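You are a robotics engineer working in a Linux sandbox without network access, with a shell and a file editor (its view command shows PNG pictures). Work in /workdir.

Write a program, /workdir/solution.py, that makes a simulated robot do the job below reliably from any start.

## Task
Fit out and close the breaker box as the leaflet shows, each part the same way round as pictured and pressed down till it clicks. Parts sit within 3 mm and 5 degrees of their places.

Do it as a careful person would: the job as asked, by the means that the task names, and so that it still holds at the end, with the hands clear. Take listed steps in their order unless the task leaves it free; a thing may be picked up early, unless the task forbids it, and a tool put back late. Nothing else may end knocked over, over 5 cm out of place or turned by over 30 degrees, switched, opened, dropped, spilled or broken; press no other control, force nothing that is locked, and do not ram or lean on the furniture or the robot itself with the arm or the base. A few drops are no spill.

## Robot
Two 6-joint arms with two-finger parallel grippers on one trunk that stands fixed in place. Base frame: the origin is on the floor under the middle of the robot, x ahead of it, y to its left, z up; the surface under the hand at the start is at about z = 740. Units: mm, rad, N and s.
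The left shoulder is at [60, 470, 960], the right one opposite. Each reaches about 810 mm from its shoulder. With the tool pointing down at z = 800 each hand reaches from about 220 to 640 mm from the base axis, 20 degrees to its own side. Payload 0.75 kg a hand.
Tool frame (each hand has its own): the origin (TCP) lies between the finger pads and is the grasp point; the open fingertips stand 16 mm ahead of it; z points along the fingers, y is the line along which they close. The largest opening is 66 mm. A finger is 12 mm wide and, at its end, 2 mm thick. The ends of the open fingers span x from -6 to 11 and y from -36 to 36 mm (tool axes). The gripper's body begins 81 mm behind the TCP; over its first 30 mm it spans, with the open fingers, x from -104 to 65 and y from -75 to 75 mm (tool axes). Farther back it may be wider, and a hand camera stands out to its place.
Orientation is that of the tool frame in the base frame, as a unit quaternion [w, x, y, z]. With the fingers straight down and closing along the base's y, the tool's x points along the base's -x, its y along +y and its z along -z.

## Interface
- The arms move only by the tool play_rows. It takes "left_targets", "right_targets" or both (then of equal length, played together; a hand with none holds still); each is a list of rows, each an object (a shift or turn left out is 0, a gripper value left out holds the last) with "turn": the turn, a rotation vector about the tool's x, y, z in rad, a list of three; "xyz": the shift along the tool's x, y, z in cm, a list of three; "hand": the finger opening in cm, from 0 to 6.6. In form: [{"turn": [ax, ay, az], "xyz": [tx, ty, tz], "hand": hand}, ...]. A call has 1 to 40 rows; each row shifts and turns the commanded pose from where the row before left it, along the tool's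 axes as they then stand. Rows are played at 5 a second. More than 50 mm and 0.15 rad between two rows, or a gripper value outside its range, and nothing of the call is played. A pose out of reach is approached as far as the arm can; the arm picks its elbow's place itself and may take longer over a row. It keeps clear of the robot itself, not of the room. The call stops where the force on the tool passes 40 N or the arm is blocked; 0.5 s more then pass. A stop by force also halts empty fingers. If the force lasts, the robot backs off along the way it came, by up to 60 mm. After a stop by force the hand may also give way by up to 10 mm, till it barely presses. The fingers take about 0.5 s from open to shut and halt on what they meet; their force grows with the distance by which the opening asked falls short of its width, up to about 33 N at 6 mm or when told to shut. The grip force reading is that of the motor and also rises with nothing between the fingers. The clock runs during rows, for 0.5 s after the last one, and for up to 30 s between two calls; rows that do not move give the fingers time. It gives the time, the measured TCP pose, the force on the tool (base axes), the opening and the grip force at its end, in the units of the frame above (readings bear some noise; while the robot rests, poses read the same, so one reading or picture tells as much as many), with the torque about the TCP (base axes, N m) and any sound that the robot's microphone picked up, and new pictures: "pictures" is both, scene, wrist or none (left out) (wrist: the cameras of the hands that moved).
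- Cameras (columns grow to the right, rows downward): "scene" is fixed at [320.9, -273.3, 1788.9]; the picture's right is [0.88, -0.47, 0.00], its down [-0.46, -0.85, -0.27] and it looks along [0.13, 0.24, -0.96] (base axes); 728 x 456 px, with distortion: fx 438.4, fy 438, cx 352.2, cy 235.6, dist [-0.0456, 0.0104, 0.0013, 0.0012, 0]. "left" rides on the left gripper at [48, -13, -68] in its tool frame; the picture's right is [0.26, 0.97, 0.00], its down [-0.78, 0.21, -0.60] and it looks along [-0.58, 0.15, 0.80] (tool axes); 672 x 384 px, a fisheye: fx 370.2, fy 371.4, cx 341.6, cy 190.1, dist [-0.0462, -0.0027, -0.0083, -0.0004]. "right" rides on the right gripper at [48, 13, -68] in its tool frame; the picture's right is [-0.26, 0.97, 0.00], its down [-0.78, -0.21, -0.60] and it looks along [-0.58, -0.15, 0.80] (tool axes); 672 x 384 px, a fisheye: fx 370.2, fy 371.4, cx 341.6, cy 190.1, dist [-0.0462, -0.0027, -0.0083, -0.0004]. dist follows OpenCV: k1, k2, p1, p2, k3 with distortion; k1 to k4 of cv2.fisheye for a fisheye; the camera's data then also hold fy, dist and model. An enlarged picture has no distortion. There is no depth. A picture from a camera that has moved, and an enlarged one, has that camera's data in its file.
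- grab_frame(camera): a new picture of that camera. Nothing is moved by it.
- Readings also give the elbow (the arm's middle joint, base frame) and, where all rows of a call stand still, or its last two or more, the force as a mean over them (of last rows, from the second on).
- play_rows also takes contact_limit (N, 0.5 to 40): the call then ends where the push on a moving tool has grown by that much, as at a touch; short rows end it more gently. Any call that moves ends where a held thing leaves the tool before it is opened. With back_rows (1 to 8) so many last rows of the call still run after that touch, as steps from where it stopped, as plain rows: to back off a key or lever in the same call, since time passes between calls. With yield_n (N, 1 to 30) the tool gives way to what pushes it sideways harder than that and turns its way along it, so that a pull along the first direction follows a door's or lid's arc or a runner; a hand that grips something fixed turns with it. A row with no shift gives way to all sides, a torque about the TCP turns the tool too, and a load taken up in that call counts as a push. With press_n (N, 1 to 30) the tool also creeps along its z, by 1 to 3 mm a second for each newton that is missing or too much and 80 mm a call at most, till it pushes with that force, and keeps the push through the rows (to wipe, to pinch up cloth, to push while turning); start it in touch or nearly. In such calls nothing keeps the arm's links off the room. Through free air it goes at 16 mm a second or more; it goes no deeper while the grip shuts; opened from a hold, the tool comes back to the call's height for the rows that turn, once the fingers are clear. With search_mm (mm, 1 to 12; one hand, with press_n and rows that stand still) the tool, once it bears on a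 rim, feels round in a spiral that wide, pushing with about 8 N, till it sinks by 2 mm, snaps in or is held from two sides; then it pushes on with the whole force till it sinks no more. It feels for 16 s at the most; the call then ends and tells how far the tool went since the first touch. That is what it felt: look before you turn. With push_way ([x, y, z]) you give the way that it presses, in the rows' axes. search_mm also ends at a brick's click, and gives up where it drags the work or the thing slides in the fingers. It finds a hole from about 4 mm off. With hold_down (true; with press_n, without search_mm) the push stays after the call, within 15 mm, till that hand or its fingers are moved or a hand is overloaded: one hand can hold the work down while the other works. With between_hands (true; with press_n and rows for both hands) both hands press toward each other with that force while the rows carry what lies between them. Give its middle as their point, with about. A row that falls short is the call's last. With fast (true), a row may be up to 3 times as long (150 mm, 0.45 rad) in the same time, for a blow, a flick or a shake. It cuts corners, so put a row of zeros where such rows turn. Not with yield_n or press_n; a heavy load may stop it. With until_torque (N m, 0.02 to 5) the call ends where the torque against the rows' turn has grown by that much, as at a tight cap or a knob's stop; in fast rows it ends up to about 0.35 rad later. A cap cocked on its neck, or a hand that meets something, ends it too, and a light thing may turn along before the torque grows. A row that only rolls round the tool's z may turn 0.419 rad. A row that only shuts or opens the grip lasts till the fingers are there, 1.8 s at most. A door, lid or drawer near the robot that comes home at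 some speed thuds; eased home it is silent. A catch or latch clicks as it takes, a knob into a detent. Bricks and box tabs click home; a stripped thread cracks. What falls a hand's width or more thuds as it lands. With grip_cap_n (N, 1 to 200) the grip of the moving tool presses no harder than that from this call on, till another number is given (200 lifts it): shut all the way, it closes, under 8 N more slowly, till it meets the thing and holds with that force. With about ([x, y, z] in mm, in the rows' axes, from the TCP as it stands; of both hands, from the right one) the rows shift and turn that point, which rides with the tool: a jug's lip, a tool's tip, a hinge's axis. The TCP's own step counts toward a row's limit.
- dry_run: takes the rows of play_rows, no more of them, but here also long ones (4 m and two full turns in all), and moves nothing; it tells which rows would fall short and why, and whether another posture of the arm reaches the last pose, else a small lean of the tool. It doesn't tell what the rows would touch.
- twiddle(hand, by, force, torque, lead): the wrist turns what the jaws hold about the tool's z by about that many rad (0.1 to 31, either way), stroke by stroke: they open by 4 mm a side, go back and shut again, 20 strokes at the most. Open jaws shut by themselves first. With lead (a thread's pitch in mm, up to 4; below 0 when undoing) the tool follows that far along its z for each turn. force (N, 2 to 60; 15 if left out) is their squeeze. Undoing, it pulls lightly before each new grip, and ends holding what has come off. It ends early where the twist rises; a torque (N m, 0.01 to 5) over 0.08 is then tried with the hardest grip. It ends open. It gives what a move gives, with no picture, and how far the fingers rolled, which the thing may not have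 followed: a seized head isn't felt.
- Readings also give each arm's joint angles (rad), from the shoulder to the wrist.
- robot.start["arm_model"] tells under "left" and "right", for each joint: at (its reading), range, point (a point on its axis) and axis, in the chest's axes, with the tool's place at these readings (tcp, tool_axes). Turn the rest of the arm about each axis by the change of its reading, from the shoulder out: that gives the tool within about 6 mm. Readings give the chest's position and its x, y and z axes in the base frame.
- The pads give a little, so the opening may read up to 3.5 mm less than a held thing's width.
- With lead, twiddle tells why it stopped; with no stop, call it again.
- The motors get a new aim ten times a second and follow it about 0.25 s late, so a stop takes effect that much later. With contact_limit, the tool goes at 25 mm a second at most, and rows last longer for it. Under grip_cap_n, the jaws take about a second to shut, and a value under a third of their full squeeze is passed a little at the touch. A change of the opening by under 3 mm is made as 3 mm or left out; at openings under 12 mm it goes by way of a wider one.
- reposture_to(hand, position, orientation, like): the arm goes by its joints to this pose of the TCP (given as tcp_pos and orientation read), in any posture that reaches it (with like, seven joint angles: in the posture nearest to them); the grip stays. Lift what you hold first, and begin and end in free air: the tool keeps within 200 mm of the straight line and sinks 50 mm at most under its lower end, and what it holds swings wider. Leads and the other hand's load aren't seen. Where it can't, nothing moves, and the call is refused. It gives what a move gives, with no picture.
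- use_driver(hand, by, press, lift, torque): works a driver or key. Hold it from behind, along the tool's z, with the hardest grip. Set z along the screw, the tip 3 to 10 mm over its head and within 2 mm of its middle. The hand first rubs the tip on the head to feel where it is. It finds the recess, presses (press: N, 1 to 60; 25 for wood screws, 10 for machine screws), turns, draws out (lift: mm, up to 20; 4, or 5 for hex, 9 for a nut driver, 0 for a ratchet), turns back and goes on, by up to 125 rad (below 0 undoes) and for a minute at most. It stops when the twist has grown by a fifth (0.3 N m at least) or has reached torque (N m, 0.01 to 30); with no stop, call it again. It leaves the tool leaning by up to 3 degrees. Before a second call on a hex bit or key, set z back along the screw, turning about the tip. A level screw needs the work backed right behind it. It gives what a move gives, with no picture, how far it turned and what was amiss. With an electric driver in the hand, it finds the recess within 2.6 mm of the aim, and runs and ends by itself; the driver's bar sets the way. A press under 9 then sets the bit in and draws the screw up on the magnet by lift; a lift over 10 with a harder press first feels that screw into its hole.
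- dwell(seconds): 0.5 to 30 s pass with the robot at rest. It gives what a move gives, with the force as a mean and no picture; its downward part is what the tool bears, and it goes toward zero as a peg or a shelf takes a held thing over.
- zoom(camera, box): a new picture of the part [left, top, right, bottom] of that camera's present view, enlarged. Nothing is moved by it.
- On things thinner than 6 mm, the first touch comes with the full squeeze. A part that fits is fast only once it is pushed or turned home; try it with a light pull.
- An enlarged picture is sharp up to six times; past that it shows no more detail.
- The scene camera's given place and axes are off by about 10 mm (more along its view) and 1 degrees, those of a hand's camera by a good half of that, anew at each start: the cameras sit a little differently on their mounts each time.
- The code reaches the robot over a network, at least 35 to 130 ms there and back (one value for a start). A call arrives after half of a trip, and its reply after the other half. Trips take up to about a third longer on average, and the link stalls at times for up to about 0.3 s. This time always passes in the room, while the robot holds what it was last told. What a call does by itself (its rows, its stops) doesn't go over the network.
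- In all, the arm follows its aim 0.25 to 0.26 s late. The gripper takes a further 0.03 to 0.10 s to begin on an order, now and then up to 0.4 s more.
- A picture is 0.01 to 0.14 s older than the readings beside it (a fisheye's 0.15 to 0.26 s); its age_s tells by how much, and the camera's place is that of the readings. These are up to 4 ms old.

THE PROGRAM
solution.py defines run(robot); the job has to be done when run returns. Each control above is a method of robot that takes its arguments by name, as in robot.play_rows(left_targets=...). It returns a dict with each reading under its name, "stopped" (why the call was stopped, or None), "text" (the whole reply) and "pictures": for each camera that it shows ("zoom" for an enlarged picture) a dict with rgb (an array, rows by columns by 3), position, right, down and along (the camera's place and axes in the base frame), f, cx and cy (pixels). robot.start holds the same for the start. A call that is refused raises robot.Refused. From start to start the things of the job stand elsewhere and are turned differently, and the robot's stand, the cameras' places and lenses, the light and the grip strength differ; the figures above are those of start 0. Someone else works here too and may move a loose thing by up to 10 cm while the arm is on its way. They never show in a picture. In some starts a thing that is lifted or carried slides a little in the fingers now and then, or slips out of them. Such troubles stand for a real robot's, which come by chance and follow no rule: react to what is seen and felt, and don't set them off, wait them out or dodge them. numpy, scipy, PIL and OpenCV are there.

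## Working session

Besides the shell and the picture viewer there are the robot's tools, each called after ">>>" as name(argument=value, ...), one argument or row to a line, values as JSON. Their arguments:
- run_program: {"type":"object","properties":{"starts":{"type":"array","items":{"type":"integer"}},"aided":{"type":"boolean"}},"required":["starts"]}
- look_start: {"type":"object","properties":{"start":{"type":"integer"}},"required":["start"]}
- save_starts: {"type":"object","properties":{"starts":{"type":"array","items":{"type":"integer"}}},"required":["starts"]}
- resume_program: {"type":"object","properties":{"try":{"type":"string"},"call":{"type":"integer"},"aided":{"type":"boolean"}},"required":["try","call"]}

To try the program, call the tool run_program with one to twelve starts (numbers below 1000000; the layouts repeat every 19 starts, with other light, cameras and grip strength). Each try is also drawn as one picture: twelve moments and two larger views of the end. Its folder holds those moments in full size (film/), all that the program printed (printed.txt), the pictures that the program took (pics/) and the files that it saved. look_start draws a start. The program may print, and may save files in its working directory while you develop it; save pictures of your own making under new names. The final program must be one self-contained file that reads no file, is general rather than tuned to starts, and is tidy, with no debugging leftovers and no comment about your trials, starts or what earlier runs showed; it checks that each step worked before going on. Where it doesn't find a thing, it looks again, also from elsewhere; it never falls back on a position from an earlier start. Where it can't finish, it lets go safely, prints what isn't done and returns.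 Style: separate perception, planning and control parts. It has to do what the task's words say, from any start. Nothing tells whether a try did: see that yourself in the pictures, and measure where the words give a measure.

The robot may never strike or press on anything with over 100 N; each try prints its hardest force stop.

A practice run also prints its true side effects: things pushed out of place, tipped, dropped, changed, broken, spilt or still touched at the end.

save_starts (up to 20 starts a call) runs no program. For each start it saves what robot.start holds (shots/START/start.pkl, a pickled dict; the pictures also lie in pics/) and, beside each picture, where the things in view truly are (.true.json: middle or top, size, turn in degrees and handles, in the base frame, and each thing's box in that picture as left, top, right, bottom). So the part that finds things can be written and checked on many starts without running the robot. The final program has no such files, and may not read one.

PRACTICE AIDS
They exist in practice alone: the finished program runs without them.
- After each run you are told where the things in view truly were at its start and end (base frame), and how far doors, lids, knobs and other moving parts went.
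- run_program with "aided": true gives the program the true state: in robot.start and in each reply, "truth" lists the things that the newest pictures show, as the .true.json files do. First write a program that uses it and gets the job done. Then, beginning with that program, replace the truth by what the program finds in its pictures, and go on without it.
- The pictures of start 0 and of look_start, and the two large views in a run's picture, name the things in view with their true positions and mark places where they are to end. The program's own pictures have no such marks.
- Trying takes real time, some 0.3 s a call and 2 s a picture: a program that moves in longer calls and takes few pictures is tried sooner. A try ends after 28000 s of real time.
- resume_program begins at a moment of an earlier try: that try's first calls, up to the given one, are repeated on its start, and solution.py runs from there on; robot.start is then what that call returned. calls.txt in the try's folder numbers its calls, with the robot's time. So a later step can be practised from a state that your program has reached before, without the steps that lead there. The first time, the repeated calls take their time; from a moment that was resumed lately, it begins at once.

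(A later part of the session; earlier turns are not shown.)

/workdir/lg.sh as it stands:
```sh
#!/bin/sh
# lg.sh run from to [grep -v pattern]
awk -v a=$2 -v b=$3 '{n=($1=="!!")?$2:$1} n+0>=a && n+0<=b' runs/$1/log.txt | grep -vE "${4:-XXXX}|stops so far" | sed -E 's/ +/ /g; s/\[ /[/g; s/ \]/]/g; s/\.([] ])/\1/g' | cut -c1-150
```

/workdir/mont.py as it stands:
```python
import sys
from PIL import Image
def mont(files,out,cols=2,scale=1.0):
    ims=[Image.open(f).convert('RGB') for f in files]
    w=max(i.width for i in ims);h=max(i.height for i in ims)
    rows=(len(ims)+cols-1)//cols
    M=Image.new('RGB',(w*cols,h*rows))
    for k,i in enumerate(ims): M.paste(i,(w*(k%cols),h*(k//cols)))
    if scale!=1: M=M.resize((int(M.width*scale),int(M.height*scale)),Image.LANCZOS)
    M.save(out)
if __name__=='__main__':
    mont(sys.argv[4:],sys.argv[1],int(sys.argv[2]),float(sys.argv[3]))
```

>>> run_program(
  starts=[159,172,173,174,175,176,177,178,179,180],
  aided=true,
)

```text
start 159: the program ran to its end; ended at 1465 s after 1392 calls; force stops 1, the hardest at 44 N; side effects: none; picture: runs/044_start159/film.png
truly, at the start (base frame, mm): neutral bar middle [380.0, -285.0, 763.0], turned -90.0 degrees; earth bar middle [380.0, -380.0, 763.0], turned -90.0 degrees; cable entry middle [318.0, -265.0, 757.0], turned -90.0 degrees; cable entry middle [318.0, -330.0, 757.0], turned -90.0 degrees; red-lever main switch middle [542.0, 244.0, 786.0], turned -32.0 degrees; blue-lever safety switch middle [583.0, 130.0, 766.0], turned 35.0 degrees; orange-lever breaker middle [375.0, 200.0, 783.0], turned -90.0 degrees; black-lever breaker middle [375.0, 300.0, 783.0], turned -90.0 degrees; black-lever breaker middle [375.0, 150.0, 783.0],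 turned -90.0 degrees; green-lever breaker middle [375.0, 250.0, 783.0], turned -90.0 degrees; green-lever breaker middle [375.0, 100.0, 783.0], turned -90.0 degrees; comb busbar middle [329.0, -80.0, 763.0], turned -90.0 degrees; front cover middle [510.0, -360.0, 778.0], turned -90.0 degrees; blanking plate middle [318.0, -405.0, 754.0], turned -90.0 degrees; blanking plate middle [342.0, -496.0, 752.0], turned -61.0 degrees; breaker box board middle [440.0, -80.0, 748.0], turned -90.0 degrees
truly, at the end (base frame, mm): neutral bar middle [381.0, -284.0, 763.0], turned -90.0 degrees; earth bar middle [381.0, -379.0, 763.0], turned -90.0 degrees; cable entry middle [420.0, -18.0, 763.0], turned 90.0 degrees; cable entry middle [319.0, -329.0, 757.0], turned -90.0 degrees; red-lever main switch middle [542.0, 244.0, 786.0], turned -32.0 degrees; blue-lever safety switch middle [584.0, 131.0, 766.0], turned 35.0 degrees; orange-lever breaker middle [376.0, 200.0, 783.0], turned -90.0 degrees; black-lever breaker middle [376.0, 300.0, 783.0], turned -90.0 degrees; black-lever breaker middle [376.0, 150.0, 783.0], turned -90.0 degrees; green-lever breaker middle [376.0, 250.0, 783.0], turned -90.0 degrees; green-lever breaker middle [376.0, 100.0, 783.0], turned -90.0 degrees; comb busbar middle [329.0, -80.0, 763.0], turned -90.0 degrees; front cover middle [511.0, -360.0, 778.0], turned -90.0 degrees; blanking plate middle [319.0, -404.0, 754.0], turned -90.0 degrees; blanking plate middle [342.0, -496.0, 752.0], turned -61.0 degrees; blue work t-shirt middle [473.0, 513.0, 788.0], its own corners (two of the hem, then the upper outer ends) [[464.0, 607.0, 747.0], [492.0, 503.0, 746.0], [343.0, 593.0, 756.0], [532.0, 582.0, 745.0]], the middle of its top edge [440.0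, 402.0, 748.0], 12% lying open
Setback: the cable entry is not where it was
Setback: the fingers did not take hold as planned
Setback: the fingers did not take hold as planned
Setback: the fingers did not take hold as planned
Setback: the fingers did not take hold as planned
Setback: the fingers did not take hold as planned
Setback: the fingers did not take hold as planned
Setback: the fingers did not take hold as planned
Setback: the fingers did not take hold as planned
Setback: the right arm was stopped: stopped in row 9 (right hand): the force on the tool passed its limit at 44 N (the readings are from after the stop); the commanded pose is now the measured one
Giving up: too many setbacks.
Not done: fitting the cable entry, fitting the neutral bar, fitting the earth bar, fitting the main switch, fitting the safety switch, fitting the orange breaker, fitting the black breaker, fitting the black breaker, fitting the green breaker, fitting the green breaker, fitting the busbar, fitting the cover, fitting the blanking plate, fitting the blanking plate

start 172: the program ran to its end; ended at 1949 s after 1368 calls; force stops 2, the hardest at 40 N; side effects: none; picture: runs/044_start172/film.png
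truly, at the start (base frame, mm): neutral bar middle [480.0, -185.0, 763.0], turned -90.0 degrees; earth bar middle [480.0, -280.0, 763.0], turned -90.0 degrees; cable entry middle [418.0, -165.0, 757.0], turned -90.0 degrees; cable entry middle [375.0, -41.0, 753.0], turned -163.0 degrees; red-lever main switch middle [615.0, 365.0, 783.0], turned -90.0 degrees; blue-lever safety switch middle [667.0, 286.0, 766.0], turned 29.0 degrees; orange-lever breaker middle [475.0, 300.0, 783.0], turned -90.0 degrees; black-lever breaker middle [475.0, 400.0, 783.0], turned -90.0 degrees; black-lever breaker middle [475.0, 250.0, 783.0], turned -90.0 degrees; green-lever breaker middle [475.0, 350.0, 783.0], turned -90.0 degrees; green-lever breaker middle [475.0, 200.0, 783.0], turned -90.0 degrees; comb busbar middle [428.0, 20.0, 763.0], turned -90.0 degrees; front cover middle [610.0, -260.0, 778.0], turned -90.0 degrees; blanking plate middle [367.0, -291.0, 746.0], turned 173.0 degrees; blanking plate middle [401.0, -365.0, 754.0], turned 41.0 degrees; breaker box board middle [540.0, 20.0, 748.0], turned -90.0 degrees
truly, at the end (base frame, mm): neutral bar middle [653.0, 68.0, 766.0], turned -91.0 degrees; earth bar middle [653.0, -28.0, 766.0], turned -90.0 degrees; cable entry middle [519.0, 80.0, 763.0], turned -90.0 degrees; cable entry middle [519.0, -40.0, 763.0], turned -90.0 degrees; red-lever main switch middle [595.0, 101.0, 790.0], turned -90.0 degrees; blue-lever safety switch middle [595.0, 65.0, 789.0], turned -90.0 degrees; orange-lever breaker middle [595.0, 38.0, 789.0], turned -90.0 degrees; black-lever breaker middle [595.0, 2.0, 789.0], turned -90.0 degrees; black-lever breaker middle [595.0, 20.0, 789.0], turned -90.0 degrees; green-lever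 breaker middle [595.0, -34.0, 789.0], turned -91.0 degrees; green-lever breaker middle [595.0, -16.0, 789.0], turned -91.0 degrees; comb busbar middle [560.0, 11.0, 799.0], turned -90.0 degrees; front cover middle [595.0, 20.0, 802.0], turned -90.0 degrees; blanking plate middle [595.0, -70.0, 820.0], turned -90.0 degrees; blanking plate middle [595.0, -52.0, 820.0], turned -91.0 degrees; brown carton left bottom flap middle [433.0, -875.0, 748.0], turned to 0.0 degrees (shut 90.0, open 0.0)
truly, parts that move: brown carton left bottom flap turns from 90 (shut) to 0 (open) degrees: 0 at the start, 0 to 0 on the way, 0 at the end
Setback: the orange breaker does not click
Setback: the orange breaker is fast in its seat
The breaker box is fitted out and closed.

start 173: the program ran to its end; ended at 1321 s after 906 calls; force stops 0; side effects: none; picture: runs/044_start173/film.png
truly, at the start (base frame, mm): neutral bar middle [331.0, -188.0, 754.0], turned -26.0 degrees; earth bar middle [380.0, -330.0, 763.0], turned -90.0 degrees; cable entry middle [343.0, -301.0, 755.0], turned 138.0 degrees; cable entry middle [286.0, -302.0, 755.0], turned 13.0 degrees; red-lever main switch middle [515.0, 315.0, 783.0], turned -90.0 degrees; blue-lever safety switch middle [612.0, 195.0, 764.0], turned 0.0 degrees; orange-lever breaker middle [375.0, 250.0, 783.0], turned -90.0 degrees; black-lever breaker middle [375.0, 350.0, 783.0], turned -90.0 degrees; black-lever breaker middle [375.0, 200.0, 783.0], turned -90.0 degrees; green-lever breaker middle [375.0, 300.0, 783.0], turned -90.0 degrees; green-lever breaker middle [375.0, 150.0, 783.0], turned -90.0 degrees; comb busbar middle [328.0, -30.0, 763.0], turned -90.0 degrees; front cover middle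 [510.0, -310.0, 778.0], turned -90.0 degrees; blanking plate middle [318.0, -355.0, 754.0], turned -90.0 degrees; blanking plate middle [349.0, -422.0, 754.0], turned -172.0 degrees; breaker box board middle [440.0, -30.0, 748.0], turned -90.0 degrees
truly, at the end (base frame, mm): neutral bar middle [554.0, 19.0, 766.0], turned 90.0 degrees; earth bar middle [554.0, -77.0, 766.0], turned 90.0 degrees; cable entry middle [420.0, -89.0, 763.0], turned -90.0 degrees; cable entry middle [420.0, 31.0, 763.0], turned 91.0 degrees; red-lever main switch middle [496.0, 52.0, 790.0], turned -90.0 degrees; blue-lever safety switch middle [496.0, 16.0, 790.0], turned -90.0 degrees; orange-lever breaker middle [496.0, -11.0, 790.0], turned -90.0 degrees; black-lever breaker middle [496.0, -47.0, 790.0], turned -90.0 degrees; black-lever breaker middle [496.0, -29.0, 790.0], turned -90.0 degrees; green-lever breaker middle [496.0, -83.0, 790.0], turned -90.0 degrees; green-lever breaker middle [496.0, -65.0, 789.0], turned -91.0 degrees; comb busbar middle [461.0, -38.0, 799.0], turned -90.0 degrees; front cover middle [496.0, -29.0, 802.0], turned -90.0 degrees; blanking plate middle [496.0, -119.0, 820.0], turned 90.0 degrees; blanking plate middle [496.0, -101.0, 820.0], turned 90.0 degrees; blue work t-shirt middle [472.0, 563.0, 787.0], its own corners (two of the hem, then the upper outer ends) [[464.0, 657.0, 747.0], [492.0, 553.0, 746.0], [343.0, 643.0, 756.0], [532.0, 632.0, 745.0]], the middle of its top edge [440.0, 452.0, 748.0], 12% lying open
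truly, parts that move: brown carton left bottom flap turns from 90 (shut) to 0 (open) degrees: 0 at the start, 0 to 0 on the way, 0 at the end
Setback: the right arm was stopped: stopped in row 1 (right hand): the held thing left the tool; the commanded pose is now the measured one
The breaker box is fitted out and closed.

start 174: the program ran to its end; ended at 1617 s after 1044 calls; force stops 0; side effects: none; picture: runs/044_start174/film.png
truly, at the start (base frame, mm): neutral bar middle [321.0, -77.0, 750.0], turned -88.0 degrees; earth bar middle [430.0, -330.0, 763.0], turned -90.0 degrees; cable entry middle [368.0, -215.0, 757.0], turned -90.0 degrees; cable entry middle [424.0, -183.0, 755.0], turned 176.0 degrees; red-lever main switch middle [660.0, 320.0, 764.0], turned 0.0 degrees; blue-lever safety switch middle [667.0, 135.0, 763.0], turned 0.0 degrees; orange-lever breaker middle [425.0, 250.0, 783.0], turned -90.0 degrees; black-lever breaker middle [425.0, 350.0, 783.0], turned -90.0 degrees; black-lever breaker middle [425.0, 200.0, 783.0], turned -90.0 degrees; green-lever breaker middle [425.0, 300.0, 783.0], turned -90.0 degrees; green-lever breaker middle [425.0, 150.0, 783.0], turned -90.0 degrees; comb busbar middle [378.0, -30.0, 763.0], turned -90.0 degrees; front cover middle [560.0, -310.0, 778.0], turned -90.0 degrees; blanking plate middle [368.0, -355.0, 754.0], turned -90.0 degrees; blanking plate middle [428.0, -417.0, 754.0], turned -123.0 degrees; breaker box board middle [490.0, -30.0, 748.0], turned -90.0 degrees
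truly, at the end (base frame, mm): neutral bar middle [604.0, 19.0, 766.0], turned 90.0 degrees; earth bar middle [604.0, -77.0, 766.0], turned 89.0 degrees; cable entry middle [469.0, 31.0, 763.0], turned -90.0 degrees; cable entry middle [469.0, -89.0, 763.0], turned 90.0 degrees; red-lever main switch middle [546.0, 52.0, 790.0], turned -90.0 degrees; blue-lever safety switch middle [546.0, 16.0, 790.0], turned -90.0 degrees; orange-lever breaker middle [546.0, -11.0, 790.0], turned -90.0 degrees; black-lever breaker middle [546.0, -29.0, 790.0], turned -90.0 degrees; black-lever breaker middle [546.0, -47.0, 789.0], turned -90.0 degrees; green-lever breaker middle [546.0, -83.0, 790.0], turned -90.0 degrees; green-lever breaker middle [546.0, -65.0, 790.0], turned -89.0 degrees; comb busbar middle [510.0, -38.0, 799.0], turned -90.0 degrees; front cover middle [546.0, -29.0, 802.0], turned -90.0 degrees; blanking plate middle [546.0, -119.0, 820.0], turned 90.0 degrees; blanking plate middle [546.0, -101.0, 820.0], turned 90.0 degrees; brown carton left bottom flap middle [383.0, -925.0, 748.0], turned to 0.0 degrees (shut 90.0, open 0.0)
truly, parts that move: brown carton left bottom flap turns from 90 (shut) to 0 (open) degrees: 0 at the start, 0 to 0 on the way, 0 at the end
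The breaker box is fitted out and closed.

start 175: the program ran to its end; ended at 1208 s after 790 calls; force stops 0; side effects: none; picture: runs/044_start175/film.png
truly, at the start (base frame, mm): neutral bar middle [380.0, -135.0, 763.0], turned -90.0 degrees; earth bar middle [380.0, -230.0, 763.0], turned -90.0 degrees; cable entry middle [318.0, -115.0, 757.0], turned -90.0 degrees; cable entry middle [318.0, -180.0, 757.0], turned -90.0 degrees; red-lever main switch middle [589.0, 411.0, 766.0], turned -14.0 degrees; blue-lever safety switch middle [580.0, 299.0, 766.0], turned 47.0 degrees; orange-lever breaker middle [375.0, 350.0, 783.0], turned -90.0 degrees; black-lever breaker middle [375.0, 450.0, 783.0], turned -90.0 degrees; black-lever breaker middle [375.0, 300.0, 783.0], turned -90.0 degrees; green-lever breaker middle [375.0, 400.0, 783.0], turned -90.0 degrees; green-lever breaker middle [375.0, 250.0, 783.0], turned -90.0 degrees; comb busbar middle [328.0, 70.0, 763.0], turned -90.0 degrees; front cover middle [567.0, -268.0, 776.0], turned -95.0 degrees; blanking plate middle [318.0, -255.0, 754.0], turned -90.0 degrees; blanking plate middle [289.0, -330.0, 754.0], turned -15.0 degrees; breaker box board middle [440.0, 70.0, 748.0], turned -90.0 degrees
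truly, at the end (base frame, mm): neutral bar middle [554.0, 119.0, 766.0], turned -90.0 degrees; earth bar middle [553.0, 23.0, 766.0], turned 90.0 degrees; cable entry middle [419.0, 131.0, 763.0], turned -91.0 degrees; cable entry middle [418.0, 11.0, 763.0], turned 90.0 degrees; red-lever main switch middle [496.0, 152.0, 790.0], turned -90.0 degrees; blue-lever safety switch middle [496.0, 116.0, 790.0], turned -90.0 degrees; orange-lever breaker middle [495.0, 89.0, 790.0], turned -90.0 degrees; black-lever breaker middle [495.0, 53.0, 790.0], turned -91.0 degrees; black-lever breaker middle [495.0, 71.0, 790.0], turned -90.0 degrees; green-lever breaker middle [495.0, 17.0, 790.0], turned -90.0 degrees; green-lever breaker middle [495.0, 35.0, 790.0], turned -90.0 degrees; comb busbar middle [460.0, 62.0, 799.0], turned -91.0 degrees; front cover middle [495.0, 71.0, 802.0], turned -90.0 degrees; blanking plate middle [495.0, -1.0, 820.0], turned 90.0 degrees; blanking plate middle [495.0, -19.0, 820.0], turned -90.0 degrees; brown carton left bottom flap middle [333.0, -825.0, 748.0], turned to 0.0 degrees (shut 90.0, open 0.0)
truly, parts that move: brown carton left bottom flap turns from 90 (shut) to 0 (open) degrees: 0 at the start, 0 to 0 on the way, 0 at the end
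The breaker box is fitted out and closed.

start 176: the program ran to its end; ended at 1743 s after 1056 calls; force stops 1, the hardest at 40 N; side effects: none; picture: runs/044_start176/film.png
truly, at the start (base frame, mm): neutral bar middle [480.0, -185.0, 763.0], turned -90.0 degrees; earth bar middle [491.0, -258.0, 754.0], turned -167.0 degrees; cable entry middle [418.0, -165.0, 757.0], turned -90.0 degrees; cable entry middle [368.0, -145.0, 752.0], turned 56.0 degrees; red-lever main switch middle [615.0, 365.0, 783.0], turned -90.0 degrees; blue-lever safety switch middle [712.0, 250.0, 764.0], turned 5.0 degrees; orange-lever breaker middle [475.0, 300.0, 783.0], turned -90.0 degrees; black-lever breaker middle [475.0, 400.0, 783.0], turned -90.0 degrees; black-lever breaker middle [475.0, 250.0, 783.0], turned -90.0 degrees; green-lever breaker middle [475.0, 350.0, 783.0], turned -90.0 degrees; green-lever breaker middle [475.0, 200.0, 783.0], turned -90.0 degrees; comb busbar middle [428.0, 20.0, 763.0], turned -90.0 degrees; front cover middle [610.0, -260.0, 778.0], turned -90.0 degrees; blanking plate middle [418.0, -305.0, 754.0], turned -90.0 degrees; blanking plate middle [369.0, -374.0, 751.0], turned 58.0 degrees; breaker box board middle [540.0, 20.0, 748.0], turned -90.0 degrees
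truly, at the end (base frame, mm): neutral bar middle [654.0, 67.0, 766.0], turned -90.0 degrees; earth bar middle [654.0, -29.0, 766.0], turned 91.0 degrees; cable entry middle [520.0, 79.0, 763.0], turned -90.0 degrees; cable entry middle [520.0, -41.0, 763.0], turned -90.0 degrees; red-lever main switch middle [596.0, 100.0, 790.0], turned -89.0 degrees; blue-lever safety switch middle [596.0, 64.0, 790.0], turned -90.0 degrees; orange-lever breaker middle [596.0, 37.0, 790.0], turned -90.0 degrees; black-lever breaker middle [596.0, 1.0, 790.0], turned -90.0 degrees; black-lever breaker middle [596.0, 19.0, 790.0], turned -91.0 degrees; green-lever breaker middle [596.0, -35.0, 789.0], turned -91.0 degrees; green-lever breaker middle [596.0, -17.0, 789.0], turned -91.0 degrees; comb busbar middle [561.0, 10.0, 799.0], turned -90.0 degrees; front cover middle [596.0, 19.0, 802.0], turned -90.0 degrees; blanking plate middle [596.0, -53.0, 820.0], turned 90.0 degrees; blanking plate middle [596.0, -71.0, 820.0], turned -90.0 degrees; brown carton left bottom flap middle [433.0, -875.0, 748.0], turned to 0.0 degrees (shut 90.0, open 0.0)
truly, parts that move: brown carton left bottom flap turns from 90 (shut) to 0 (open) degrees: 0 at the start, 0 to 0 on the way, 0 at the end
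Setback: the cable entry is not where it was
The breaker box is fitted out and closed.

start 177: the program ran to its end; ended at 1133 s after 755 calls; force stops 0; side effects: none; picture: runs/044_start177/film.png
truly, at the start (base frame, mm): neutral bar middle [380.0, -135.0, 763.0], turned -90.0 degrees; earth bar middle [380.0, -230.0, 763.0], turned -90.0 degrees; cable entry middle [318.0, -115.0, 757.0], turned -90.0 degrees; cable entry middle [318.0, -180.0, 757.0], turned -90.0 degrees; red-lever main switch middle [515.0, 415.0, 783.0], turned -90.0 degrees; blue-lever safety switch middle [578.0, 324.0, 766.0], turned -8.0 degrees; orange-lever breaker middle [375.0, 350.0, 783.0], turned -90.0 degrees; black-lever breaker middle [375.0, 450.0, 783.0], turned -90.0 degrees; black-lever breaker middle [375.0, 300.0, 783.0], turned -90.0 degrees; green-lever breaker middle [375.0, 400.0, 783.0], turned -90.0 degrees; green-lever breaker middle [375.0, 250.0, 783.0], turned -90.0 degrees; comb busbar middle [328.0, 70.0, 763.0], turned -90.0 degrees; front cover middle [510.0, -210.0, 778.0], turned -90.0 degrees; blanking plate middle [318.0, -255.0, 754.0], turned -90.0 degrees; blanking plate middle [306.0, -337.0, 754.0], turned -123.0 degrees; breaker box board middle [440.0, 70.0, 748.0], turned -90.0 degrees
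truly, at the end (base frame, mm): neutral bar middle [553.0, 117.0, 766.0], turned -90.0 degrees; earth bar middle [553.0, 21.0, 766.0], turned 91.0 degrees; cable entry middle [419.0, 129.0, 763.0], turned -90.0 degrees; cable entry middle [419.0, 9.0, 763.0], turned -90.0 degrees; red-lever main switch middle [495.0, 150.0, 790.0], turned -90.0 degrees; blue-lever safety switch middle [495.0, 114.0, 790.0], turned -90.0 degrees; orange-lever breaker middle [495.0, 87.0, 790.0], turned -90.0 degrees; black-lever breaker middle [495.0, 51.0, 790.0], turned -90.0 degrees; black-lever breaker middle [495.0, 69.0, 790.0], turned -89.0 degrees; green-lever breaker middle [495.0, 15.0, 790.0], turned -90.0 degrees; green-lever breaker middle [495.0, 33.0, 790.0], turned -90.0 degrees; comb busbar middle [460.0, 60.0, 799.0], turned -90.0 degrees; front cover middle [495.0, 69.0, 802.0], turned -90.0 degrees; blanking plate middle [495.0, -21.0, 820.0], turned 90.0 degrees; blanking plate middle [495.0, -3.0, 820.0], turned 90.0 degrees; brown carton left bottom flap middle [333.0, -825.0, 748.0], turned to 0.0 degrees (shut 90.0, open 0.0)
truly, parts that move: brown carton left bottom flap turns from 90 (shut) to 0 (open) degrees: 0 at the start, 0 to 0 on the way, 0 at the end
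The breaker box is fitted out and closed.

start 178: the program ran to its end; ended at 1097 s after 745 calls; force stops 0; side effects: none; picture: runs/044_start178/film.png
truly, at the start (base frame, mm): neutral bar middle [380.0, -285.0, 763.0], turned -90.0 degrees; earth bar middle [380.0, -380.0, 763.0], turned -90.0 degrees; cable entry middle [318.0, -265.0, 757.0], turned -90.0 degrees; cable entry middle [318.0, -330.0, 757.0], turned -90.0 degrees; red-lever main switch middle [542.0, 244.0, 786.0], turned -32.0 degrees; blue-lever safety switch middle [583.0, 130.0, 766.0], turned 35.0 degrees; orange-lever breaker middle [375.0, 200.0, 783.0], turned -90.0 degrees; black-lever breaker middle [375.0, 300.0, 783.0], turned -90.0 degrees; black-lever breaker middle [375.0, 150.0, 783.0], turned -90.0 degrees; green-lever breaker middle [375.0, 250.0, 783.0], turned -90.0 degrees; green-lever breaker middle [375.0, 100.0, 783.0], turned -90.0 degrees; comb busbar middle [329.0, -80.0, 763.0], turned -90.0 degrees; front cover middle [510.0, -360.0, 778.0], turned -90.0 degrees; blanking plate middle [318.0, -405.0, 754.0], turned -90.0 degrees; blanking plate middle [342.0, -496.0, 752.0], turned -61.0 degrees; breaker box board middle [440.0, -80.0, 748.0], turned -90.0 degrees
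truly, at the end (base frame, mm): neutral bar middle [553.0, -33.0, 766.0], turned -91.0 degrees; earth bar middle [553.0, -129.0, 766.0], turned 90.0 degrees; cable entry middle [418.0, -21.0, 763.0], turned 90.0 degrees; cable entry middle [418.0, -141.0, 763.0], turned -90.0 degrees; red-lever main switch middle [495.0, 0.0, 789.0], turned -91.0 degrees; blue-lever safety switch middle [495.0, -36.0, 790.0], turned -90.0 degrees; orange-lever breaker middle [495.0, -63.0, 790.0], turned -90.0 degrees; black-lever breaker middle [495.0, -99.0, 790.0], turned -90.0 degrees; black-lever breaker middle [495.0, -81.0, 790.0], turned -90.0 degrees; green-lever breaker middle [495.0, -135.0, 789.0], turned -90.0 degrees; green-lever breaker middle [495.0, -117.0, 790.0], turned -90.0 degrees; comb busbar middle [459.0, -90.0, 799.0], turned -90.0 degrees; front cover middle [495.0, -81.0, 802.0], turned -90.0 degrees; blanking plate middle [495.0, -171.0, 820.0], turned 90.0 degrees; blanking plate middle [495.0, -153.0, 820.0], turned 91.0 degrees; red tape gun middle [454.0, -781.0, 769.0], turned 10.0 degrees
The breaker box is fitted out and closed.

start 179: the program ran to its end; ended at 1923 s after 1286 calls; force stops 0; side effects: none; picture: runs/044_start179/film.png
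truly, at the start (base frame, mm): neutral bar middle [480.0, -135.0, 763.0], turned -90.0 degrees; earth bar middle [480.0, -230.0, 763.0], turned -90.0 degrees; cable entry middle [393.0, -86.0, 755.0], turned 0.0 degrees; cable entry middle [364.0, -27.0, 750.0], turned -66.0 degrees; red-lever main switch middle [686.0, 355.0, 766.0], turned -38.0 degrees; blue-lever safety switch middle [709.0, 270.0, 764.0], turned 0.0 degrees; orange-lever breaker middle [475.0, 350.0, 783.0], turned -90.0 degrees; black-lever breaker middle [475.0, 450.0, 783.0], turned -90.0 degrees; black-lever breaker middle [475.0, 300.0, 783.0], turned -90.0 degrees; green-lever breaker middle [475.0, 400.0, 783.0], turned -90.0 degrees; green-lever breaker middle [475.0, 250.0, 783.0], turned -90.0 degrees; comb busbar middle [428.0, 70.0, 763.0], turned -90.0 degrees; front cover middle [610.0, -210.0, 778.0], turned -90.0 degrees; blanking plate middle [418.0, -255.0, 754.0], turned -90.0 degrees; blanking plate middle [400.0, -361.0, 749.0], turned 91.0 degrees; breaker box board middle [540.0, 70.0, 748.0], turned -90.0 degrees
truly, at the end (base frame, mm): neutral bar middle [655.0, 117.0, 766.0], turned 90.0 degrees; earth bar middle [655.0, 21.0, 766.0], turned -90.0 degrees; cable entry middle [520.0, 129.0, 763.0], turned 90.0 degrees; cable entry middle [520.0, 9.0, 763.0], turned 90.0 degrees; red-lever main switch middle [597.0, 150.0, 790.0], turned -90.0 degrees; blue-lever safety switch middle [597.0, 114.0, 790.0], turned -90.0 degrees; orange-lever breaker middle [597.0, 87.0, 790.0], turned -90.0 degrees; black-lever breaker middle [597.0, 69.0, 790.0], turned -90.0 degrees; black-lever breaker middle [597.0, 51.0, 790.0], turned -90.0 degrees; green-lever breaker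 middle [597.0, 15.0, 790.0], turned -90.0 degrees; green-lever breaker middle [596.0, 33.0, 789.0], turned -90.0 degrees; comb busbar middle [561.0, 60.0, 799.0], turned -90.0 degrees; front cover middle [597.0, 69.0, 802.0], turned -90.0 degrees; blanking plate middle [597.0, -3.0, 820.0], turned 90.0 degrees; blanking plate middle [597.0, -21.0, 820.0], turned -91.0 degrees; brown carton left bottom flap middle [433.0, -825.0, 748.0], turned to 0.0 degrees (shut 90.0, open 0.0)
truly, parts that move: brown carton left bottom flap turns from 90 (shut) to 0 (open) degrees: 0 at the start, 0 to 0 on the way, 0 at the end
Setback: the cable entry does not go home
Setback: the left arm was stopped: stopped in row 5 (left hand): the held thing left the tool; the commanded pose is now the measured one
The breaker box is fitted out and closed.

start 180: the program ran to its end; ended at 1945 s after 1302 calls; force stops 1, the hardest at 40 N; side effects: none; picture: runs/044_start180/film.png
truly, at the start (base frame, mm): neutral bar middle [466.0, -137.0, 754.0], turned -16.0 degrees; earth bar middle [480.0, -280.0, 763.0], turned -90.0 degrees; cable entry middle [367.0, -78.0, 747.0], turned 84.0 degrees; cable entry middle [410.0, -253.0, 755.0], turned 151.0 degrees; red-lever main switch middle [689.0, 369.0, 766.0], turned -9.0 degrees; blue-lever safety switch middle [683.0, 236.0, 766.0], turned -12.0 degrees; orange-lever breaker middle [475.0, 300.0, 783.0], turned -90.0 degrees; black-lever breaker middle [475.0, 400.0, 783.0], turned -90.0 degrees; black-lever breaker middle [475.0, 250.0, 783.0], turned -90.0 degrees; green-lever breaker middle [475.0, 350.0, 783.0], turned -90.0 degrees; green-lever breaker middle [475.0, 200.0, 783.0],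 turned -90.0 degrees; comb busbar middle [428.0, 20.0, 763.0], turned -90.0 degrees; front cover middle [668.0, -272.0, 778.0], turned -95.0 degrees; blanking plate middle [418.0, -305.0, 754.0], turned -90.0 degrees; blanking plate middle [407.0, -401.0, 751.0], turned -147.0 degrees; breaker box board middle [540.0, 20.0, 748.0], turned -90.0 degrees
truly, at the end (base frame, mm): earth bar middle [654.0, -29.0, 766.0], turned -91.0 degrees; cable entry middle [520.0, -41.0, 763.0], turned -90.0 degrees; cable entry middle [520.0, 79.0, 763.0], turned 90.0 degrees; red-lever main switch middle [596.0, 100.0, 790.0], turned -90.0 degrees; blue-lever safety switch middle [596.0, 64.0, 789.0], turned -90.0 degrees; orange-lever breaker middle [596.0, 37.0, 790.0], turned -90.0 degrees; black-lever breaker middle [596.0, 1.0, 790.0], turned -90.0 degrees; black-lever breaker middle [596.0, 19.0, 789.0], turned -90.0 degrees; green-lever breaker middle [596.0, -35.0, 790.0], turned -91.0 degrees; green-lever breaker middle [596.0, -17.0, 790.0], turned -90.0 degrees; comb busbar middle [561.0, 10.0, 799.0], turned -90.0 degrees; front cover middle [596.0, 19.0, 802.0], turned -90.0 degrees; blanking plate middle [596.0, -53.0, 820.0], turned 90.0 degrees; blanking plate middle [596.0, -71.0, 820.0], turned 90.0 degrees; brown carton left bottom flap middle [433.0, -875.0, 748.0], turned to 0.0 degrees (shut 90.0, open 0.0); brown carton front bottom flap middle [429.0, -910.0, 742.0], turned to 0.0 degrees (shut 90.0, open 0.0)
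truly, parts that move: brown carton left bottom flap turns from 90 (shut) to 0 (open) degrees: 0 at the start, 0 to 0 on the way, 0 at the end; brown carton front bottom flap turns from 90 (shut) to 0 (open) degrees: 0 at the start, 0 to 0 on the way, 0 at the end
The breaker box is fitted out and closed.
```

```bash
cd /workdir && cp bak/final042.py solution.py; grep -c "heard: snap" runs/044_start180/log.txt; grep -c "pop" runs/044_start180/log.txt; grep -E "carrying <neutral" runs/044_start180/log.txt | tail -1;  echo; grep -E "SETBACK|search v[0-9]+ <|absent|=====|lying|gripped" runs/044_start159/log.txt | sed -E 's/ +/ /g' | cut -c1-130 | head -40; echo; grep -E "=====|SETBACK|heard|force on" runs/044_start172/log.txt | cut -c1-90 | sed -n 8,26p
```

```text
17
2
568   carrying <neutral [ 7. 49. 35.] t5/4 err [ 0.9 -0.1  0.2] dy-0> v568

124 ===== t=115 real=164 cpu=34 mem=252 cable entry
320 search v320 <cable e [-122. -186. 9.] t1/0 err [-0.2 -0.6 -0.1] dy-1>
325 lying <cable e [-122. -185. 9.] t2/0 err [ 0. 0.4 -0.2] dy-0> v325 right 14.00 -1.07
330 gripped 14.00 12.90 [ 0.4 -0.5 -0.9]
357 ===== t=299 real=449 cpu=102 mem=252 cable entry
500 search v500 <cable e [-17. 90. 15.] t1/0 err [ 4.2 29.7 -0.1] dy1>
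508 absent <cable e [-17. 90. 15.] t1/0 err [ 4.2 29.7 -0.1] dy1> v508
508 SETBACK the cable entry is not where it was 
634 search v634 <cable e [-15. 90. 12.] t89/0 err [ 5.5 30.1 -3.1] dy64>
639 lying <cable e [-15. 90. 12.] t91/0 err [ 5.6 29.7 -3.1] dy-70> v639 left 18.00 6.92
644 gripped 18.00 10.00 [-2.3 -1.5 -0.5]
645 SETBACK the fingers did not take hold as planned 
668 lying <cable e [-19. 91. 30.] t16/0 err [ 1.6 31.8 15.1] dy-3> v668 right 14.00 0.79
676 lying <cable e [-17. 92. 30.] t13/0 err [ 4.2 33.2 14.8] dy1> v676 right 14.00 -0.39
684 gripped 14.00 0.00 [ 0. 0.7 -0.4]
685 SETBACK the fingers did not take hold as planned 
816 search v816 <cable e [-20. 66. 33.] t1/0 err [ 0.5 7. 17.6] dy1>
824 lying <cable e [-19. 67. 33.] t1/0 err [ 1.8 8.3 17.5] dy-10> v824 right 14.00 -1.19
830 gripped 14.00 0.00 [-0.1 0.5 1.2]
831 SETBACK the fingers did not take hold as planned 
961 search v961 <cable e [-15. 90. 35.] t8/0 err [ 6.1 31.4 20.3] dy0>
969 lying <cable e [-18. 90. 32.] t8/0 err [ 2.6 30.9 16.9] dy1> v969 right 14.00 -0.93
979 gripped 14.00 0.00 [ 0.8 -1.6 -2.4]
980 SETBACK the fingers did not take hold as planned 
1106 search v1106 <cable e [-20. 67. 33.] t1/0 err [ 0.6 7.7 17.7] dy1>
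1114 lying <cable e [-19. 64. 33.] t3/0 err [ 1.6 4.7 17.7] dy-8> v1114 right 14.00 -1.19
1120 gripped 14.00 0.00 [-0.8 -0.5 -2.2]
1121 SETBACK the fingers did not take hold as planned 
1294 search v1294 <cable e [-17. 26. 12.] t3/0 err [ 3.6 -33.3 -2.6] dy-1>
1299 lying <cable e [-15. 21. 10.] t90/0 err [ 5.9 -37.6 -4.7] dy88> v1299 right 18.00 7.85
1305 gripped 18.00 2.60 [-5.2 1.6 -0.9]
1306 SETBACK the fingers did not take hold as planned 
1327 lying <cable e [-15. 20. 11.] t90/0 err [ 5.8 -41.1 -4.4] dy-79> v1327 right 18.00 6.56
1332 gripped 18.00 2.60 [-5.1 1.1 -1.7]
1333 SETBACK the fingers did not take hold as planned 
1354 lying <cable e [-15. 23. 10.] t91/0 err [ 4.9 -38. -4.5] dy-33> v1354 right 18.00 6.45
1360 gripped 18.00 2.60 [-5.5 1.3 -1.5]
1361 SETBACK the fingers did not take hold as planned 
1386 SETBACK the right arm was stopped: stopped in row 9 (right hand): the force on the tool passed its limit at 44 N (the reading
1386 ===== t=1452 real=1738 cpu=347 mem=252 nest

   !! 477 ['heard: snap'] None
480 ===== t=730 real=802 cpu=44 mem=253 main switch
   !! 513 ['heard: snap'] None
516 ===== t=785 real=866 cpu=46 mem=253 safety switch
   !! 626 ['heard: snap'] None
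629 ===== t=930 real=1030 cpu=55 mem=253 orange breaker
   !! 665 ['heard: snap'] None
   !! 666 ['heard: pop'] None
   !! 728 ['heard: snap'] None
   !! 729 ['heard: pop, pop'] None
   !! 730 ['heard: snap'] None
   !! 791 ['stopped in row 2 (left hand): the force on the tool passed its limit at 40 N (
793 SETBACK the orange breaker does not click 
826 SETBACK the orange breaker is fast in its seat 
   !! 900 ['heard: snap'] None
902 ===== t=1218 real=1368 cpu=64 mem=253 black breaker
   !! 936 ['heard: snap, pop'] None
   !! 937 ['heard: snap'] None
939 ===== t=1262 real=1426 cpu=67 mem=253 black breaker
```

```bash
cd /workdir && python3 mont.py tmp/m.png 3 0.6 runs/044_start159/v{0500,0676,0824}.jpg; grep -B3 -E "^(500|634|816|961|1294)   search" runs/044_start159/log.txt | grep -E "  fit|search" | cut -c1-80; ./lg.sh 044_start172 655 735 "glance|held|  fit|lower|travel" | head -70
```

```text
496   search v496
500   fit [0.  0.9] [0.  0.7] [0.  0.7] [0.  0.9] 0.35
500   search v500 <cable e [-17.  90.  15.] t1/0 err [ 4.2 29.7 -0.1] dy1>
630   search v630
634   fit [0.  0.9] [0.  0.5] [0.  0.5] [0.  0.9] 0.38
634   search v634 <cable e [-15.  90.  12.] t89/0 err [ 5.5 30.1 -3.1] dy64>
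812   search v812
816   fit [0.  0.9] [0.  0.9] [0.  0.9] [0.  0.9] 0.38
816   search v816 <cable e [-20.  66.  33.] t1/0 err [ 0.5  7.  17.6] dy1>
957   search v957
961   fit [0. 1.] [0.  0.7] [0.  0.7] [0. 1.] 0.27
961   search v961 <cable e [-15.  90.  35.] t8/0 err [ 6.1 31.4 20.3] dy0>
1290   search v1290
1294   fit [0.  0.9] [0.  0.7] [0.  0.7] [0.  0.9] 0.42
1294   search v1294 <cable e [-17.  26.  12.] t3/0 err [  3.6 -33.3  -2.6] dy-1>
658 wiggle 0 [0.4 -0.4 3.5] [16.3 -11.3 -0.7] 44.20
659 wiggle 1.50 [-0.4 -0.3 2.2] [15.6 -8.4 -1.2] 44.20
660 press 10.00 [-0.7 -0.3 1.3] [-1.6 1.8 14.1] 44.20
661 press 14.00 [0.2 -0.7 2] [6.2 -3 17.2] 44.20
662 press 18.00 [0.2 -0.3 1.8] [-7.2 4.4 20.3] 44.20
663 press 22.00 [0.3 -0.1 1.7] [1.4 -0.6 22.1] 44.30
664 press 26.00 [-0.1 -0.3 1.7] [-9.3 4.6 25] 44.30
 !! 665 ['heard: snap'] None
665 press 30.00 [0.5 0.5 1.2] [4.8 -3.4 29.6] 44.30
 !! 666 ['heard: pop'] None
681 press 10.00 [1 -0.6 -1] [9 -6.4 14.5] 0.00
682 press 13.83 [1 -0.6 -1] [-1.8 0.5 15.6] 0.00
683 press 17.67 [0.7 -0.5 -1.1] [14.4 -12 18] 0.00
684 press 21.50 [0 -1 -1.5] [17.1 -13.4 21.5] 0.00
685 press 25.33 [0.4 -0.2 -1.5] [9.8 -9.4 22] 0.00
686 press 29.17 [0.2 -0.1 -1.6] [14.8 -10.8 28.2] 0.00
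687 press 33.00 [-0.4 -0.5 -1.8] [1 -2.6 31.1] 0.00
700 press 10.00 [1.7 -0.7 -1.6] [-0.7 0.3 11.3] 0.00
701 press 13.83 [1.1 -0.7 -1.9] [-0.6 0 13.8] 0.00
702 press 17.67 [1.2 -0.4 -2] [1 -1.4 16.4] 0.00
703 press 21.50 [1.4 -0.5 -1.9] [5.2 -4 19.8] 0.00
704 press 25.33 [1.2 -0.4 -2] [10.5 -9.1 22.8] 0.00
705 press 29.17 [0.5 0.1 -1.8] [10.5 -9.4 28.1] 0.00
706 press 33.00 [0.7 0 -1.8] [-0.3 -2.2 30.2] 0.00
724 press 10.00 [0.2 -0.1 -1.2] [-3 3.3 10.3] 0.00
725 press 13.83 [0.1 0 -1] [-3.3 2.8 13] 0.00
726 press 17.67 [-0.8 -0.6 -2.2] [2.8 -2.3 17.4] 0.00
727 press 21.50 [-0.7 -0.7 -1.7] [1 -1.6 21.1] 0.00
 !! 728 ['heard: snap'] None
728 press 25.33 [-1.2 -1 -1.7] [3.3 -3.8 21.5] 0.00
 !! 729 ['heard: pop, pop'] None
 !! 730 ['heard: snap'] None
```

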